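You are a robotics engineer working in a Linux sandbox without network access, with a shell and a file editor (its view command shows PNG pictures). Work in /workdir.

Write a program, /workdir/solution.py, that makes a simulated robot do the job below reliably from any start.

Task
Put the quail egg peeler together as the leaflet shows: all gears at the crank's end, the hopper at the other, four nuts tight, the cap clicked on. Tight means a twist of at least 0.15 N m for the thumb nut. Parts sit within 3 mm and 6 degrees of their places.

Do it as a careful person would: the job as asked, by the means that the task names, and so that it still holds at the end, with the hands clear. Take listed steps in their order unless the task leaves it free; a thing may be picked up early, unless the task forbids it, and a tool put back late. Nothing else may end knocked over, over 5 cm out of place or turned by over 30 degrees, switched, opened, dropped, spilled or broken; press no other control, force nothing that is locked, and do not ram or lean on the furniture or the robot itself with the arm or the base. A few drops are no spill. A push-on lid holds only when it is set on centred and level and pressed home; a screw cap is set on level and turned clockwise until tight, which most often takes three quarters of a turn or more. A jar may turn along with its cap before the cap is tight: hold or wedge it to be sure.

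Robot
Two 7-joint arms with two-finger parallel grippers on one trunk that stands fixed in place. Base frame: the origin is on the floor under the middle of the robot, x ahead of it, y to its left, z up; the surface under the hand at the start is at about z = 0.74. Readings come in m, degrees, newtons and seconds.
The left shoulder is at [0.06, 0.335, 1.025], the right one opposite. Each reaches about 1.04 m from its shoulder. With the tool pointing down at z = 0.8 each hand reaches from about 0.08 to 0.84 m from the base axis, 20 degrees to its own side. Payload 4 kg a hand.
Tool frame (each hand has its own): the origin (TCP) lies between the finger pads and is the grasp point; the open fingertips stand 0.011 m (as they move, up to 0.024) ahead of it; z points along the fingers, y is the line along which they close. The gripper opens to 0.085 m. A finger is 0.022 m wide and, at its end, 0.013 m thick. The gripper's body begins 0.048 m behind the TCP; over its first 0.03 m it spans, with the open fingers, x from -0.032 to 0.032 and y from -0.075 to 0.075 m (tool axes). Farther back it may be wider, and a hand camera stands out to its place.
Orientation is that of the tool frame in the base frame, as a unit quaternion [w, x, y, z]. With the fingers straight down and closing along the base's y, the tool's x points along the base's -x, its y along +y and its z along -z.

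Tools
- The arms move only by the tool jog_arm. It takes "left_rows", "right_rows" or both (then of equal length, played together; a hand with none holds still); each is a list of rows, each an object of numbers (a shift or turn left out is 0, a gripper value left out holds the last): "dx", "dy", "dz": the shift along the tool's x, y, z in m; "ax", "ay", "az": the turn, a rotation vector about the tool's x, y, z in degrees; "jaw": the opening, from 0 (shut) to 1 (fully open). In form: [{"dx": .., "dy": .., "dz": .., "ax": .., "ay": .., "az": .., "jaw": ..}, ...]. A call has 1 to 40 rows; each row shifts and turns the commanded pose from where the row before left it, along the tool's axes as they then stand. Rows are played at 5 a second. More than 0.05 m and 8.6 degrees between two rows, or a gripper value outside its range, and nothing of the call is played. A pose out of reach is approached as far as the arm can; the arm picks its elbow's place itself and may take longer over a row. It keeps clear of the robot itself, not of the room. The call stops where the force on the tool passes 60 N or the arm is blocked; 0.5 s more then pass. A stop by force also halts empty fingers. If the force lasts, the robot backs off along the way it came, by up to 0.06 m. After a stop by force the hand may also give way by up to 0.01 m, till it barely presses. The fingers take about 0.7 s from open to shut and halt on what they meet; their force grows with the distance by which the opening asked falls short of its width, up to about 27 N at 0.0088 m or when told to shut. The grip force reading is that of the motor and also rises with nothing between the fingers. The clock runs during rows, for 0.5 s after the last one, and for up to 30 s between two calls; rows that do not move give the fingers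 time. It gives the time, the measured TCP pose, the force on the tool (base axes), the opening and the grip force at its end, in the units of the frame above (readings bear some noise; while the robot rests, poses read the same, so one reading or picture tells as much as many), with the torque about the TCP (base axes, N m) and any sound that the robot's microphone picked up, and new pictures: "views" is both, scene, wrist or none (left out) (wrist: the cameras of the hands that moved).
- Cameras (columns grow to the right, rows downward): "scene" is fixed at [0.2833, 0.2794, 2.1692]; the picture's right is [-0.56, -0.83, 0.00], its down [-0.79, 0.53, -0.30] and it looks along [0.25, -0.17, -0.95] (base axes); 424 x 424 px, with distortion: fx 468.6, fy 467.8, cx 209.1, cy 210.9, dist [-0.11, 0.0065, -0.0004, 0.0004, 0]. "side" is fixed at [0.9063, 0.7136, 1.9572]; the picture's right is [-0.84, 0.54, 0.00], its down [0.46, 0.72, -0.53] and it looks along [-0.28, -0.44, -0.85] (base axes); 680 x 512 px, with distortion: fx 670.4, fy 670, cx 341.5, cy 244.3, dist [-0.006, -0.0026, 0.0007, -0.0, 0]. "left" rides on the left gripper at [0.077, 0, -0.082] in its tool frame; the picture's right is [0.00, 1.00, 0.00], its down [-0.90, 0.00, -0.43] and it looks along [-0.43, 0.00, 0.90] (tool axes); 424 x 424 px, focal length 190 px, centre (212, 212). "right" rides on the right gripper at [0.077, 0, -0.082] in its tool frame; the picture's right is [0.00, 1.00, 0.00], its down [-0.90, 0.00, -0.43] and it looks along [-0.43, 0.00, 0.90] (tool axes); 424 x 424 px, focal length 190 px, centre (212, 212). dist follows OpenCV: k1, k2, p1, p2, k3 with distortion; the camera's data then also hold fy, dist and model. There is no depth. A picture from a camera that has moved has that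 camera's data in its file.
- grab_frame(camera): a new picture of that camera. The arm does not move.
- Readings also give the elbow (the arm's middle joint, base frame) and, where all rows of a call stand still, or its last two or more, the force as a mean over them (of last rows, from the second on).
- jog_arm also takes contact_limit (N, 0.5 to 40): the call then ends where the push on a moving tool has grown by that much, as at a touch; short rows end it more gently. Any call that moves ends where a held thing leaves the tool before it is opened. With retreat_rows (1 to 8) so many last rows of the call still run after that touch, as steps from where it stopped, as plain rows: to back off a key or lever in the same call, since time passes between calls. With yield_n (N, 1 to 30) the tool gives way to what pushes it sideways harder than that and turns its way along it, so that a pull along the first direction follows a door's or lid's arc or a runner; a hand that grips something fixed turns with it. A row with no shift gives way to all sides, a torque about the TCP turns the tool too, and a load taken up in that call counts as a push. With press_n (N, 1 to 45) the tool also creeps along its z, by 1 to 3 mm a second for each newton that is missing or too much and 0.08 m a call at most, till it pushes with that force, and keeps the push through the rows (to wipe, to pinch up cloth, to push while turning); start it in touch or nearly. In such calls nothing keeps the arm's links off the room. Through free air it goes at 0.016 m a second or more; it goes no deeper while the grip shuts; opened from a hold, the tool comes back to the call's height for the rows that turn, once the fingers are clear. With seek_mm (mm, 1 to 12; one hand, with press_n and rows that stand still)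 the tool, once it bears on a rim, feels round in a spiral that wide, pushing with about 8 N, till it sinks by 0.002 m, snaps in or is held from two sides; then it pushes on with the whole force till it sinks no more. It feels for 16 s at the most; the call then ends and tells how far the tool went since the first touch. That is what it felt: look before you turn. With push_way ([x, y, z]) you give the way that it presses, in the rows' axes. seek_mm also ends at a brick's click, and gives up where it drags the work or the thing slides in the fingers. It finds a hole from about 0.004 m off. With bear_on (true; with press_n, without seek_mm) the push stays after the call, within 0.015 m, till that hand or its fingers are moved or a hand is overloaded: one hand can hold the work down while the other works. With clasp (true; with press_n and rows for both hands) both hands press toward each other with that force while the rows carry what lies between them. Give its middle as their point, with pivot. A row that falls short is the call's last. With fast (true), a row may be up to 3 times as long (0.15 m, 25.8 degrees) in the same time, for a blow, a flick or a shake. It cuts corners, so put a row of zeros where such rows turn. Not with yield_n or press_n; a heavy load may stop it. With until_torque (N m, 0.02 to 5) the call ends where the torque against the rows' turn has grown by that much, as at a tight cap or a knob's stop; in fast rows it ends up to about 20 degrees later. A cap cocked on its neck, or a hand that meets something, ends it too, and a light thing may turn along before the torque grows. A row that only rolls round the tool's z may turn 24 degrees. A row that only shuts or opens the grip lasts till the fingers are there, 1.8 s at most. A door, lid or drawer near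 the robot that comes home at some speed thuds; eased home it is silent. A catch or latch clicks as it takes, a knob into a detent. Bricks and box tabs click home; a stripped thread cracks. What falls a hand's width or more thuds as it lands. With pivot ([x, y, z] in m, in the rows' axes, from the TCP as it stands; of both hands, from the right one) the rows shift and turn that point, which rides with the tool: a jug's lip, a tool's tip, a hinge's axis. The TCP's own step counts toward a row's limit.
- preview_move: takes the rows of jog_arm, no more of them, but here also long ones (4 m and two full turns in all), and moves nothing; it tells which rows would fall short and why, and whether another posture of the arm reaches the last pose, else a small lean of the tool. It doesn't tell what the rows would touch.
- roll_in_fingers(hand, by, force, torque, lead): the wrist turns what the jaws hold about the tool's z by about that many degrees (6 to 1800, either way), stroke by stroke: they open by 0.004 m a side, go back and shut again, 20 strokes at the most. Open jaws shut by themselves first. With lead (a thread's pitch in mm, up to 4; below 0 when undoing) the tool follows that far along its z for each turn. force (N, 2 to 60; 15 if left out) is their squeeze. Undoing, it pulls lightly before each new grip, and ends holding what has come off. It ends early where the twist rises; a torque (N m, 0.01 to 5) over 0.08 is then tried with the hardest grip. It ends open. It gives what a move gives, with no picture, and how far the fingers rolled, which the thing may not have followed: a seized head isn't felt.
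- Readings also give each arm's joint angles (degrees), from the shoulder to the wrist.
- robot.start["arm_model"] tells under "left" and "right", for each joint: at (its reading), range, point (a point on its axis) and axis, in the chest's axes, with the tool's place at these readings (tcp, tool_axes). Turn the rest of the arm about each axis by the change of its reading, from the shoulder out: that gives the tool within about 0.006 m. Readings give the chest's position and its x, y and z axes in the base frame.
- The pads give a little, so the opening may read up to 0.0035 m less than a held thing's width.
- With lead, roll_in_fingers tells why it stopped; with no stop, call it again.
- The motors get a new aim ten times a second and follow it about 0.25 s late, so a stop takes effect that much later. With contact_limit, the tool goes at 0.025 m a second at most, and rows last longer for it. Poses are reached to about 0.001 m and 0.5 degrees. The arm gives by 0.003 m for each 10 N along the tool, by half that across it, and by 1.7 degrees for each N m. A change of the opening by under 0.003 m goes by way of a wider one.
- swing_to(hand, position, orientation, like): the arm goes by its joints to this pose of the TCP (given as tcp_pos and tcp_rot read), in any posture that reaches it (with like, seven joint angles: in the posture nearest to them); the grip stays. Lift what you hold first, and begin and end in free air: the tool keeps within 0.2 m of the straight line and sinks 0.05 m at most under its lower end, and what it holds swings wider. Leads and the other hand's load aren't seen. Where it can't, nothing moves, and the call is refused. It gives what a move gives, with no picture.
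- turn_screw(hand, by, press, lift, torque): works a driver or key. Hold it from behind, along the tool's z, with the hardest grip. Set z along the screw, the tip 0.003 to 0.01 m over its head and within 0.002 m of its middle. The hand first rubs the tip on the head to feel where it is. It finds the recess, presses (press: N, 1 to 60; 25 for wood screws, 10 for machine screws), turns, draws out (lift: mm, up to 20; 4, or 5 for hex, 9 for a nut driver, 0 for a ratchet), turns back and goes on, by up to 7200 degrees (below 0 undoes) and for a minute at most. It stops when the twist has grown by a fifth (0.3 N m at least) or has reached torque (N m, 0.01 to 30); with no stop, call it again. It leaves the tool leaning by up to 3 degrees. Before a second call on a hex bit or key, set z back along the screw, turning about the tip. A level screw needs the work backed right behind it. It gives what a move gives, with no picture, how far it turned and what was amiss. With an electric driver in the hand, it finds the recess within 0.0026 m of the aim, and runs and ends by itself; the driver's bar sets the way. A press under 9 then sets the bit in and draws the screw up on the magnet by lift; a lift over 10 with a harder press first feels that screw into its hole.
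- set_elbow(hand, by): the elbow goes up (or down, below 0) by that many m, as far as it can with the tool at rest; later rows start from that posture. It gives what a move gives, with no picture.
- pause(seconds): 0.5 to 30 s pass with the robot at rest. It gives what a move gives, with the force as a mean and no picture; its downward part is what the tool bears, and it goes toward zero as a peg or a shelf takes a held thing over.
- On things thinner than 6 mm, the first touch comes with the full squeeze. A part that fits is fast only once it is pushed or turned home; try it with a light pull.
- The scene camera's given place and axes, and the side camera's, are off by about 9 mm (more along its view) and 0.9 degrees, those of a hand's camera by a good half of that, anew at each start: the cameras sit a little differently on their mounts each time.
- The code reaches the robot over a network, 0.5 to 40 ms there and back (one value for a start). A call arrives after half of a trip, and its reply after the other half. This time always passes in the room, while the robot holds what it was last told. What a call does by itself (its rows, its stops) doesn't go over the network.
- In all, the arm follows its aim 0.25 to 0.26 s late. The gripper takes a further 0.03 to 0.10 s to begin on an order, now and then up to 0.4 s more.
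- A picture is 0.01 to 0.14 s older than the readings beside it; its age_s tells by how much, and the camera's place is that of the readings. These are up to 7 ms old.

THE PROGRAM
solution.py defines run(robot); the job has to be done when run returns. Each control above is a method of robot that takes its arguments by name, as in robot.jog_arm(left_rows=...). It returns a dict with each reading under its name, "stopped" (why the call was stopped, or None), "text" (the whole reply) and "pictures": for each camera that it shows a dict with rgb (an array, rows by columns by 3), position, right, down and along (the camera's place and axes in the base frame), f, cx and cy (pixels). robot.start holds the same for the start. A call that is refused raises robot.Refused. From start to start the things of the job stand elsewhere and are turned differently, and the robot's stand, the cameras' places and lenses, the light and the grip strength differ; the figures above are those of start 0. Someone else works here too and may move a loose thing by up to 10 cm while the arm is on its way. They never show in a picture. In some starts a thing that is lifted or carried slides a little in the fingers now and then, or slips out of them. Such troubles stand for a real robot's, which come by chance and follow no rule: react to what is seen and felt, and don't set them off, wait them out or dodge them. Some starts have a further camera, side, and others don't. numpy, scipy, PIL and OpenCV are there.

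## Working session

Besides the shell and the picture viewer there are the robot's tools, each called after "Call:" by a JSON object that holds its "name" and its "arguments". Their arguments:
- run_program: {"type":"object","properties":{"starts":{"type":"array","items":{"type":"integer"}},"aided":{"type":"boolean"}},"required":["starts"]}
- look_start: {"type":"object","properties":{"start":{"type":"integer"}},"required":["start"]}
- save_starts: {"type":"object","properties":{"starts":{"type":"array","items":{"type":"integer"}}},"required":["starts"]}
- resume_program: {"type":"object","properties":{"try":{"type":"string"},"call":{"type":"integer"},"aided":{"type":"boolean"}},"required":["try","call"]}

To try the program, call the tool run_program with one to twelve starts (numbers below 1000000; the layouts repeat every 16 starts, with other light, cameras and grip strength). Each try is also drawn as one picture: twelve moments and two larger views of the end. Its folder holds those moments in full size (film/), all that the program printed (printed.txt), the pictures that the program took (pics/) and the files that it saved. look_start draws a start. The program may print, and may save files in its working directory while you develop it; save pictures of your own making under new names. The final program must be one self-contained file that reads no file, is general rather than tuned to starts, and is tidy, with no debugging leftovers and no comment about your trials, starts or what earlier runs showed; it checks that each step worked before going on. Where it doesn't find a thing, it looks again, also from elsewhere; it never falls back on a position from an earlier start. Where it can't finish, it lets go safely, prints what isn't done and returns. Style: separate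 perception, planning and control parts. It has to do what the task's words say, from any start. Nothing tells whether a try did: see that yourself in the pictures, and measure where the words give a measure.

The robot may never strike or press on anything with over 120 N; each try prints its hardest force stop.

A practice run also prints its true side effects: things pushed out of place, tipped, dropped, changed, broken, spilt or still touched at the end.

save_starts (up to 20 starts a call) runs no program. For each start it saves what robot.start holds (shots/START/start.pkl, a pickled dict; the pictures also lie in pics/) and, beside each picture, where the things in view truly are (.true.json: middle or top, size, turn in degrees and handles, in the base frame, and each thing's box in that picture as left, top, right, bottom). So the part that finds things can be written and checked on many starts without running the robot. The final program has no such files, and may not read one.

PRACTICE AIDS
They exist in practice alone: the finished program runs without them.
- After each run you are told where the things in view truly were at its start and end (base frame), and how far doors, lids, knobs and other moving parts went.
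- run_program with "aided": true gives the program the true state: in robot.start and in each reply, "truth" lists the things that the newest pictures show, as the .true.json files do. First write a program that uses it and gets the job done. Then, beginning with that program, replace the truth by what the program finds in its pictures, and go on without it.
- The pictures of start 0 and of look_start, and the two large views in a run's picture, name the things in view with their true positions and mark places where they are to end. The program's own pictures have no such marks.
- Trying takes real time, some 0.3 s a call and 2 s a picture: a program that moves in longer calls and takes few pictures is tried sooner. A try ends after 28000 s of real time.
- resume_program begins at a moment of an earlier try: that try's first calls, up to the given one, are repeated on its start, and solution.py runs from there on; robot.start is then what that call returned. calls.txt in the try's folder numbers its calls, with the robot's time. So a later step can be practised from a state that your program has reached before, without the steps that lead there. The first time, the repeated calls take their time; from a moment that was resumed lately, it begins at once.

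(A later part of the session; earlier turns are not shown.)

```bash
cd /workdir && cat src/c_vision.py src/e_reach.py
```

```text
# =============================================================================
# Perception
# =============================================================================

class Body:
    """A thing of a known kind; its pose counts from the room, a hand or another body."""

    def __init__(self, kind, pose, parent=None):
        self.kind, self.shape, self.pose, self.parent = kind, SHAPES[kind], pose, parent

    def place(self, tools=None):
        """The pose in the base frame, given the poses of the hands."""
        return self.frame(tools) @ self.pose

    def frame(self, tools=None):
        if self.parent is None:
            return Pose()
        return tools[self.parent] if isinstance(self.parent, str) else self.parent.place(tools)


class View:
    """A hand camera's picture, with the state of both hands when it was taken."""

    def __init__(self, picture, hand, tools, widths, mounts):
        self.hand, self.tools, self.mounts = hand, dict(tools), mounts
        self.image = cv2.GaussianBlur(picture['rgb'].astype(np.float32), (0, 0), 0.6)
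        u, _, vt = np.linalg.svd(np.c_[picture['right'], picture['down'], picture['along']])
        self.given = Pose(picture['position'], u @ vt)
        self.focal, self.centre = picture['f'], np.array([picture['cx'], picture['cy']]) - 0.5
        self.size = np.array(self.image.shape[1::-1])
        self.grippers = [(gripper_shape(widths[h], 1.0), tools[h]) for h in tools]

    @property
    def camera(self):
        return self.given @ self.mounts[self.hand]

    def project(self, points):
        """Pixels and depths of points of the base frame."""
        camera = self.camera
        local = (points - camera.pos) @ camera.rot
        depth = np.maximum(local[..., 2], 1e-3)
        return local[..., :2] / depth[..., None] * self.focal + self.centre, depth

    def rays(self, pixels):
        flat = (np.asarray(pixels, float) - self.centre) / self.focal
        return unit(np.concatenate([flat, np.ones(flat.shape[:-1] + (1,))], -1) @ self.camera.rot.T)

    def sees(self, points, bodies, margin=3):
        """Which points lie in the picture with neither a body nor a gripper before them."""
        pixels, depth = self.project(points)
        seen = (depth > 0.02) & (pixels > margin).all(1) & (pixels < self.size - 1 - margin).all(1)
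        eye = self.camera.pos
        for shape, pose in self.grippers + [(b.shape, b.place(self.tools)) for b in bodies]:
            back = pose.inv()
            seen[seen] = ~shape.blocks(back(points[seen]), back(eye))
        return seen

    def read(self, layer, pixels):
        """The values of a picture-sized layer at pixels given as rows by columns by 2."""
        return cv2.remap(layer, pixels.astype(np.float32), None, cv2.INTER_LINEAR, borderMode=cv2.BORDER_REPLICATE)


class Trace:
    """The edge samples of one body that one view shows, and the picture's edges near them."""

    def __init__(self, view, body, others):
        self.view, self.body = view, body
        pose = body.place(view.tools)
        points, tangents, out, rim, owner = body.shape.outline(pose.inv()(view.camera.pos))
        seen = view.sees(pose(points + out * 1.3 * MM), [body] + [b for b in others if b is not body])
        self.points, self.tangents, self.out = points[seen], tangents[seen], out[seen]
        self.rim, self.solid, self.colour = rim[seen], owner[seen, 0].astype(int), owner[seen, 1].astype(int)

    def __len__(self):
        return len(self.points)

    def lay(self):
        """The samples' pixels, and their normals in the picture, pointing off the body."""
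        pose = self.body.place(self.view.tools)
        pixels, ahead, aside = (self.view.project(pose(self.points + step * 1e-4))[0]
                                for step in (0, self.tangents, self.out))
        normals = unit((ahead - pixels)[:, ::-1] * [1, -1])
        return pixels, normals * np.where(((aside - pixels) * normals).sum(1) < 0, -1, 1)[:, None]

    def search(self, reach):
        """Finds the three best colour steps across each sample, up to reach pixels away."""
        self.pixels, self.normals = self.lay()
        steps = np.arange(-reach - 1, reach + 1.01, 0.5)
        line = self.pixels[:, None] + self.normals[:, None] * steps[:, None]
        along = (self.normals[:, ::-1] * [1, -1])[:, None]
        profile = sum(self.view.read(self.view.image, line + along * k) for k in (-1, 0, 1)) / 3
        slope = np.linalg.norm(profile[:, 2:] - profile[:, :-2], axis=2)
        before, here, after = slope[:, :-2], slope[:, 1:-1], slope[:, 2:]
        strength = np.where((here > before) & (here >= after) & (here > 4), here, 0)
        offset = steps[2:-2] + 0.25 * (after - before) / np.maximum(2 * here - before - after, 1e-6)
        best = np.argsort(-strength, axis=1)[:, :3]
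        self.offsets = np.take_along_axis(offset, best, 1)
        strength = np.take_along_axis(strength, best, 1)
        self.strengths = np.minimum(strength / 20, 1) * np.sqrt(strength / np.maximum(strength[:, :1], 1e-6))

    def errors(self, scale):
        """Each sample's distance to its likeliest edge, its weight, and its place as the camera has it."""
        camera = self.view.camera
        local = (self.body.place(self.view.tools)(self.points) - camera.pos) @ camera.rot
        pixels = local[:, :2] / local[:, 2:] * self.view.focal + self.view.centre
        misses = self.offsets - ((pixels - self.pixels) * self.normals).sum(1)[:, None]
        weights = self.strengths / (1 + (misses / scale) ** 2) ** 2
        rows, best = np.arange(len(self)), weights.argmax(1)
        return misses[rows, best], weights[rows, best] * np.where(self.rim, 1, 0.5), local


def fit(views, bodies, slack, others=(), reaches=(5, 3, 2), mount_slack=None):
    """Moves the bodies till their edges lie on those of the pictures.

    slack gives, for each body, how far it may shift (mm) and turn (degrees) about the axes of
    its frame. With mount_slack the cameras' places on their mounts are fitted as well.
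    """
    hands = sorted({v.hand for v in views}) if mount_slack else []
    mounts = views[0].mounts
    scales = np.repeat([MM, math.radians(1)], 3)
    prior = np.concatenate([1 / (np.array(s) * scales) ** 2 for s in list(slack) + [mount_slack] * len(hands)])
    gone = np.zeros(len(prior))
    scene = list(bodies) + [b for b in others if b not in bodies]
    for reach in reaches:
        traces = [(k, Trace(v, b, scene)) for k, b in enumerate(bodies) for v in views]
        traces = [(k, t) for k, t in traces if len(t)]
        for _, trace in traces:
            trace.search(reach)
        for scale in np.array([1, 0.7, 0.5, 0.4, 0.35]) * reach:
            normal, pull = np.diag(prior), -prior * gone
            for k, trace in traces:
                view, body = trace.view, trace.body
                miss, weight, local = trace.errors(scale)
                rate = np.c_[trace.normals, -(trace.normals * local[:, :2]).sum(1) / local[:, 2]]
                rate *= view.focal / local[:, 2:]
                shift = rate @ view.camera.rot.T @ body.frame(view.tools).rot
                lever = (trace.points - body.shape.middle) @ body.pose.rot.T
                rows, columns = np.c_[shift, np.cross(lever, shift)], np.arange(6) + 6 * k
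                if hands:
                    rows = np.c_[rows, -rate, -np.cross(local, rate)]
                    columns = np.r_[columns, np.arange(6) + 6 * (len(bodies) + hands.index(view.hand))]
                normal[np.ix_(columns, columns)] += rows.T @ (rows * weight[:, None])
                pull[columns] += rows.T @ (weight * miss)
            step = np.linalg.solve(normal, pull)
            gone += step
            step = step.reshape(-1, 6)
            for body, move in zip(bodies, step):
                spin = cv2.Rodrigues(move[3:])[0]
                body.pose = body.pose.turned(spin, body.pose(body.shape.middle)).shifted(move[:3])
            for hand, move in zip(hands, step[len(bodies):]):
                mounts[hand] = mounts[hand] @ Pose(move[:3], cv2.Rodrigues(move[3:])[0])


def support(views, body, others=()):
    """The share of the body's visible outline that lies on edges, and the number of samples."""
    hits = count = 0
    for view in views:
        trace = Trace(view, body, others)
        if len(trace):
            trace.search(2)
            weight = np.where(trace.rim, 1, 0.4)
            hits += (weight * (trace.strengths * 2).clip(0, 1).__mul__(np.exp(-(trace.offsets / 1.0) ** 2 / 2)).max(1)).sum()
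            count += weight.sum()
    return hits / max(count, 1), count



# =============================================================================
# Planning
# =============================================================================

class Reach:
    """What one arm can do, judged for a posture with its elbow up."""

    LONGEST, MOST_BEND, LEAST_BEND, MOST_ROLL = 0.731, 112.0, 15.0, 163.0

    def __init__(self, model, chest):
        points = chest(np.array(model['point']))
        self.shoulder = points[1]
        self.upper, self.fore = (np.linalg.norm(points[b] - points[a]) for a, b in ((1, 3), (3, 5)))
        self.hand = np.linalg.norm(chest(np.array(model['tcp'])) - points[5])

    def _wrist(self, pos, way):
        """The arm's stretch, the wrist's bend and the axis of that bend, for tool places and ways."""
        span = pos - way * self.hand - self.shoulder
        stretch = np.linalg.norm(span, axis=-1)
        line = unit(span)
        cos = np.clip((stretch ** 2 + self.fore ** 2 - self.upper ** 2) / (2 * stretch * self.fore), -1, 1)[..., None]
        forearm = line * cos - unit(Z - line * line[..., 2:]) * np.sqrt(1 - cos ** 2)
        bend = np.degrees(np.arccos(np.clip((forearm * way).sum(-1), -1, 1)))
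        return stretch, bend, unit(np.cross(forearm, way))

    def posture(self, pos, rot):
        """Stretch, bend and the roll of the last joint, which grows as the tool turns about its z."""
        stretch, bend, axis = self._wrist(pos, rot[..., 2])
        return stretch, bend, np.degrees(np.arctan2(-(axis * rot[..., 0]).sum(-1), -(axis * rot[..., 1]).sum(-1)))

    def pose(self, pos, way, roll):
        way = unit(way)
        across = turn(way, roll) @ -self._wrist(pos, way)[2]
        return Pose(pos, np.c_[np.cross(across, way), across, way])

    def strain(self, pos, rot):
        """A cost that rises toward the arm's limits, and is endless beyond them."""
        stretch, bend, roll = self.posture(pos, rot)
        cost = (np.maximum(stretch - 0.68, 0) / 0.025) ** 2 + (np.maximum(np.abs(roll) - 125, 0) / 20) ** 2
        cost += (np.maximum(bend - 100, 0) / 8) ** 2 + (np.maximum(35 - bend, 0) / 10) ** 2
        able = (stretch < self.LONGEST) & (bend < self.MOST_BEND) & (bend > self.LEAST_BEND)
        return np.where(able & (np.abs(roll) < self.MOST_ROLL) & (stretch > 0.33), cost, np.inf)

    def leaned(self, pose, about=None, longest=0.722):
        """The pose, leaned about a point by as little as brings it within reach."""
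        about = pose.pos if about is None else about
        for _ in range(90):
            stretch, bend, _ = self._wrist(pose.pos, pose.rot[:, 2])
            if stretch < longest and bend < self.MOST_BEND:
                break
            pose = pose.turned(turn(np.cross(pose.rot[:, 2], about - self.shoulder), 0.5), about)
        return pose

    def sweep(self, start, roll, goal):
        """Poses along a straight way on which the last joint goes from its roll to the goal's."""
        first, last = (float(self.posture(p.pos, p.rot)[2]) for p in (start, goal))
        first = roll + wrap(first - roll)
        count = math.ceil(max(start.gap(goal)[0] / 0.044, abs(last - first) / 7.5, start.gap(goal)[1] / 7.5, 1))
        return [self.leaned(self.pose(start.pos + (goal.pos - start.pos) * t,
                                      start.rot[:, 2] * (1 - t) + goal.rot[:, 2] * t, first + (last - first) * t))
                for t in np.arange(1, count) / count] + [goal]
```

```bash
cd /workdir && cat src/g_control.py dev/x7.py dev/lib.py dev/mont.py; cat dev/mk.sh
```

```text
# =============================================================================
# Control
# =============================================================================

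HANDS = ('left', 'right')
OPEN = 0.085
STILL = {'dx': 0.0}


def steps(start, poses, length=0.048, degrees=8.4):
    """The rows that lead through some poses."""
    rows = []
    for goal in poses:
        distance, turned = start.gap(goal)
        count, before = max(1, math.ceil(distance / length), math.ceil(turned / degrees)), start
        for k in range(1, count + 1):
            pose = start.toward(goal, k / count)
            change = before.inv() @ pose
            rows.append(dict(zip(('dx', 'dy', 'dz', 'ax', 'ay', 'az'), map(float, [*change.pos, *rotvec(change.rot)]))))
            before = pose
        start = goal
    return rows


def jaw(width):
    return {'jaw': float(np.clip(width / OPEN, 0, 1))}


def rolls(degrees, step=24.0):
    count = max(1, math.ceil(abs(degrees) / step))
    return [{'az': float(degrees) / count}] * count


class Rig:
    """The robot with its latest readings."""

    def __init__(self, robot):
        self.robot, self.state = robot, robot.start
        chest = Pose(self.state['chest position'], np.transpose(self.state['chest axes']))
        self.reach = {hand: Reach(self.state['arm_model'][hand], chest) for hand in HANDS}
        self.mounts = {hand: Pose() for hand in HANDS}
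        self.heard = ''

    def tool(self, hand):
        return Pose(self.state[hand + '_tcp_pos'],
                    Rotation.from_quat(np.roll(self.state[hand + '_tcp_rot'], -1)).as_matrix())

    def tools(self):
        return {hand: self.tool(hand) for hand in HANDS}

    def width(self, hand):
        return max(self.state[hand + '_width'], 0.0)

    def force(self, hand):
        return np.array(self.state[hand + '_ft_force'])

    def roll(self, hand):
        return self.state[hand + '_joint angles'][6] * (1 if hand == 'left' else -1)

    def look(self, hand):
        picture = self.robot.grab_frame(camera=hand)['pictures'][hand]
        return View(picture, hand, self.tools(), {h: self.width(h) for h in HANDS}, self.mounts)

    def play(self, rows, **options):
        """Plays rows, given for each hand that moves. Returns why they stopped, if they did."""
        count = max(len(r) for r in rows.values())
        for first in range(0, count, 40):
            parts = {hand + '_rows': (r + [STILL] * (count - len(r)))[first:first + 40] for hand, r in rows.items()}
            self.state = self.robot.jog_arm(**parts, **options)
            self.heard += str(self.state.get('heard', ''))
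            if self.state['stopped']:
                return self.state['stopped']
        return None

    def move(self, hand, poses, width=None, length=0.048, settle=1, **options):
        rows = steps(self.tool(hand), poses, length)
        if width is not None:
            rows[0].update(jaw(width))
        return self.play({hand: rows + [STILL] * settle}, **options)

    def grip(self, hand, width):
        return self.play({hand: [jaw(width)]})

import pickle, time
DOWN = np.diag([-1., 1., -1.])
CAMERA = Pose([0.077, 0, -0.082], Rotation.from_matrix(np.array([[0, 1, 0], [-0.9025, 0, -0.4306], [-0.4306, 0, 0.9025]]).T).as_matrix())
def run(robot):
    t00 = time.time(); print('wall', time.strftime('%H:%M:%S'))
    rig = Rig(robot); n = [0]
    def snap(h, name):
        pic = dict(robot.grab_frame(camera=h)['pictures'][h]); n[0] += 1
        pickle.dump(dict(pic, hand=h, tools={k: (t.pos, t.rot) for k, t in rig.tools().items()}, widths={k: rig.width(k) for k in HANDS}), open(f'{name}_{n[0]:03d}.pkl', 'wb'))
    def go(goals):
        s = rig.play({h: steps(rig.tool(h), rig.reach[h].sweep(rig.tool(h), rig.roll(h), g)) + [STILL] * 2 for h, g in goals.items()})
        for h, g in goals.items():
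            d, a = rig.tool(h).gap(g)
            print(h, round(rig.state['time_s'], 1), round(d * 1000, 1), round(a, 1), np.round(rig.reach[h].posture(g.pos, g.rot), 3), round(rig.roll(h)), rig.state[h + '_joint angles'][5], s or '')
    def cam(h, x, y): 
        R = turn(Z, 90 if h == 'left' else -90) @ DOWN
        return Pose(np.array([x, y, 1.085]) - R @ CAMERA.pos, R)
    T = [t for t in robot.start['truth'] if 'housing' in t['name']][0]
    c = np.array([*T['centre'][:2], .78])
    go({'left': cam('left', .58, .33), 'right': cam('right', .55, .02)}); snap('left', 'survey'); snap('right', 'survey')
    go({'left': cam('left', .55, -.02), 'right': cam('right', .58, -.27)}); snap('left', 'survey'); snap('right', 'survey')
    for h, o in (('left', 'right'), ('right', 'left')):
        r = rig.reach[h]; first = True
        for roll, pitch in ((-125, 22), (-45, -15), (45, -15), (125, 22))[::1 if rig.roll(h) < 0 else -1]:
            p = r.pose(c + Z * .2, -Z, roll); p = Pose(p.pos, p.rot @ turn(Y, -pitch))
            for i in range(6):
                ray = p.rot @ CAMERA.rot @ unit([0, -.3, 1]); p = r.leaned(Pose(c - ray * .25 - p.rot @ CAMERA.pos, p.rot))
            g = {h: p}
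            if first: g[o] = rig.reach[o].pose(np.array([.3, .55 if o == 'left' else -.55, 1.02]), -Z, 60 if o == 'left' else -60)
            if first and h == 'right': go({o: g.pop(o)})
            go(g); snap(h, 'cal'); first = False
    print('wall', time.strftime('%H:%M:%S'), round(time.time() - t00))
import glob, pickle, sys, os, time
from PIL import Image, ImageDraw
for f in sorted(glob.glob('/workdir/src/[a-z]_*.py')):
    exec(compile(open(f).read(), f, 'exec'), globals())
def quat(q): return Rotation.from_quat([q[1], q[2], q[3], q[0]]).as_matrix()
CAM_IN_TOOL = Pose([0.077, 0, -0.082], Rotation.from_matrix(np.array([[0, 1, 0], [-0.9025, 0, -0.4306], [-0.4306, 0, 0.9025]]).T).as_matrix())
def oldview(name, mounts):
    run, n = name.split('/'); p = pickle.load(open(glob.glob(f'/workdir/runs/{run}_*/{n}.pkl')[0], 'rb'))
    k = int(n.split('_')[1]); hand = 'left' if (k < 32 if run == '004' else k < 14) else 'right'
    r = p['reply']
    if hand + '_tcp_pos' in r:
        tools = {hand: Pose(r[hand + '_tcp_pos'], quat(r[hand + '_tcp_rot']))}; w = {hand: max(r[hand + '_width'], 0)}
    else:
        u, _, vt = np.linalg.svd(np.c_[p['right'], p['down'], p['along']])
        tools = {hand: Pose(p['position'], u @ vt) @ CAM_IN_TOOL.inv()}; w = {hand: .085}
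    v = View(p, hand, tools, w, mounts); v.name = name; v.rgb = p['rgb']; return v
def draw(view, bodies, others=(), s=4, crop=True, pad=15, edges=True):
    rgb = getattr(view, 'rgb', None)
    if rgb is None: rgb = view.image.clip(0, 255).astype(np.uint8)
    pts = []
    for b in bodies:
        t = Trace(view, b, list(bodies) + list(others))
        if not len(t): continue
        t.search(2); m, w, _ = t.errors(1.0)
        pts += [(p, n, mm, ww, r) for p, n, mm, ww, r in zip(t.pixels, t.normals, m, w, t.rim)]
    x0 = y0 = 0; x1 = y1 = 424
    if crop is True and pts:
        P = np.array([p[0] for p in pts]); x0, y0 = np.maximum(P.min(0) - pad, 0).astype(int); x1, y1 = np.minimum(P.max(0) + pad, 424).astype(int)
    elif isinstance(crop, tuple): x0, y0, x1, y1 = crop
    if s > 20: s = s / max(x1 - x0, y1 - y0)
    im = Image.fromarray(rgb[y0:y1, x0:x1]).resize((int((x1 - x0) * s), int((y1 - y0) * s)), Image.BICUBIC); d = ImageDraw.Draw(im)
    for p, n, m, w, r in pts if edges else []:
        q = (p - [x0, y0] + .5) * s; t = np.array([n[1], -n[0]]) * max(2, s * .6)
        d.line([tuple(q - t), tuple(q + t)], fill=((255, 0, 255) if r else (0, 90, 255)) if w > .15 else (255, 0, 0))
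    d.text((3, 3), getattr(view, 'name', ''), fill=(255, 255, 0))
    return im
def sheet(ims, cols, out='/workdir/v/a.png'):
    rows = [ims[i:i + cols] for i in range(0, len(ims), cols)]
    W = Image.new('RGB', (max(sum(i.width + 3 for i in r) for r in rows), sum(max(i.height for i in r) + 3 for r in rows))); y = 0
    for r in rows:
        x = 0
        for m in r: W.paste(m, (x, y)); x += m.width + 3
        y += max(i.height for i in r) + 3
    W.save(out)
def show(p): return f"{np.round(p.pos*1000,2).tolist()} yaw {heading(p.rot[:,0]):.2f} tilt {np.round(rotvec(align(Z,p.rot[:,2]))[:2],2).tolist()}"
def faces(views, body, others=()):
    """per solid and face: how far the pictures say that it lies farther out (mm)"""
    keys = {}; rows = []
    sh = body.shape
    for v in views:
        t = Trace(v, body, others)
        if not len(t): continue
        t.search(2.5); m, w, local = t.errors(1.0)
        rate = np.c_[t.normals, -(t.normals * local[:, :2]).sum(1) / local[:, 2]] * v.focal / local[:, 2:]
        g = rate @ v.camera.rot.T @ body.place(v.tools).rot * MM
        for i in range(len(t)):
            k = t.solid[i]; C = sh.corners[k]; lo, hi = C.min(0), C.max(0); mid = (lo + hi) / 2; p = t.points[i]; e = []
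            if len(C) == 24:
                a = sh.hulls[k][-2, :3]; ai = int(np.abs(a).argmax()); d = p - mid; d[ai] = 0
                e.append(((k, 'r', round(np.linalg.norm(d) / MM / 2) * 2 if np.linalg.norm(d) < .75 * (hi - lo)[ai - 1] / 2 else 'out'), g[i] @ unit(d)))
                if abs(t.tangents[i] @ a) < .5: s = p[ai] > mid[ai]; e.append(((k, 'xyz'[ai], round((hi if s else lo)[ai] / MM, 1)), g[i, ai]))
            else:
                for ai in range(3):
                    if abs(t.tangents[i, ai]) < .1: s = p[ai] > mid[ai]; e.append(((k, 'xyz'[ai], round((hi if s else lo)[ai] / MM, 1)), g[i, ai]))
            rows.append((e, m[i], w[i]))
            for kk, _ in e: keys.setdefault(kk, len(keys))
    A = np.zeros((len(rows), len(keys)))
    for i, (e, m, w) in enumerate(rows):
        for kk, c in e: A[i, keys[kk]] = c
    b = np.array([r[1] for r in rows]); w = np.array([r[2] for r in rows])
    N = A.T @ (A * w[:, None]) + np.eye(len(keys)) * .1; x = np.linalg.solve(N, A.T @ (w * b)); sd = np.sqrt(np.diag(np.linalg.inv(N)))
    out = {}
    for kk, j in keys.items():
        if sd[j] < .5: out.setdefault(kk[0], []).append(f"{kk[1]}{kk[2]}:{x[j]:+.2f}")
    for k in sorted(out): print('  ', k, ' '.join(sorted(out[k])))
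def names(run, pat): return [f"{run}/{os.path.basename(f)[:-4]}" for f in sorted(glob.glob(f'/workdir/runs/{run}_*/{pat}.pkl'))]
import sys,pickle,numpy as np,cv2,os
from PIL import Image, ImageDraw
def load(f):
    if f.endswith('.pkl'): return pickle.load(open(f,'rb'))['rgb']
    return np.array(Image.open(f).convert('RGB'))
def mont(files,out,cols=2,scale=2,rot=True,crop=None):
    ims=[]
    for f in files:
        a=load(f)
        if crop: a=a[crop[1]:crop[3],crop[0]:crop[2]]
        if rot: a=a[::-1,::-1]
        im=Image.fromarray(np.ascontiguousarray(a)); im=im.resize((int(im.width*scale),int(im.height*scale)),Image.LANCZOS)
        ImageDraw.Draw(im).text((3,3),os.path.basename(f),fill=(255,255,0))
        ims.append(im)
    w=max(i.width for i in ims);h=max(i.height for i in ims)
    W=Image.new('RGB',(w*cols,h*((len(ims)+cols-1)//cols)))
    for i,m in enumerate(ims): W.paste(m,(w*(i%cols),h*(i//cols)))
    W.save(out)
if __name__=='__main__':
    import argparse
    p=argparse.ArgumentParser();p.add_argument('files',nargs='+');p.add_argument('-o',default='/workdir/v/a.png');p.add_argument('-c',type=int,default=2);p.add_argument('-s',type=float,default=2);p.add_argument('-r',action='store_true');p.add_argument('--crop',type=int,nargs=4)
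    a=p.parse_args();mont(a.files,a.o,a.c,a.s,a.r,a.crop)
#!/bin/bash
cd /workdir; cat src/a_*.py src/b_*.py src/c_*.py dev/xbase.py dev/$1.py > solution.py; python -c "import solution" && echo ok
```

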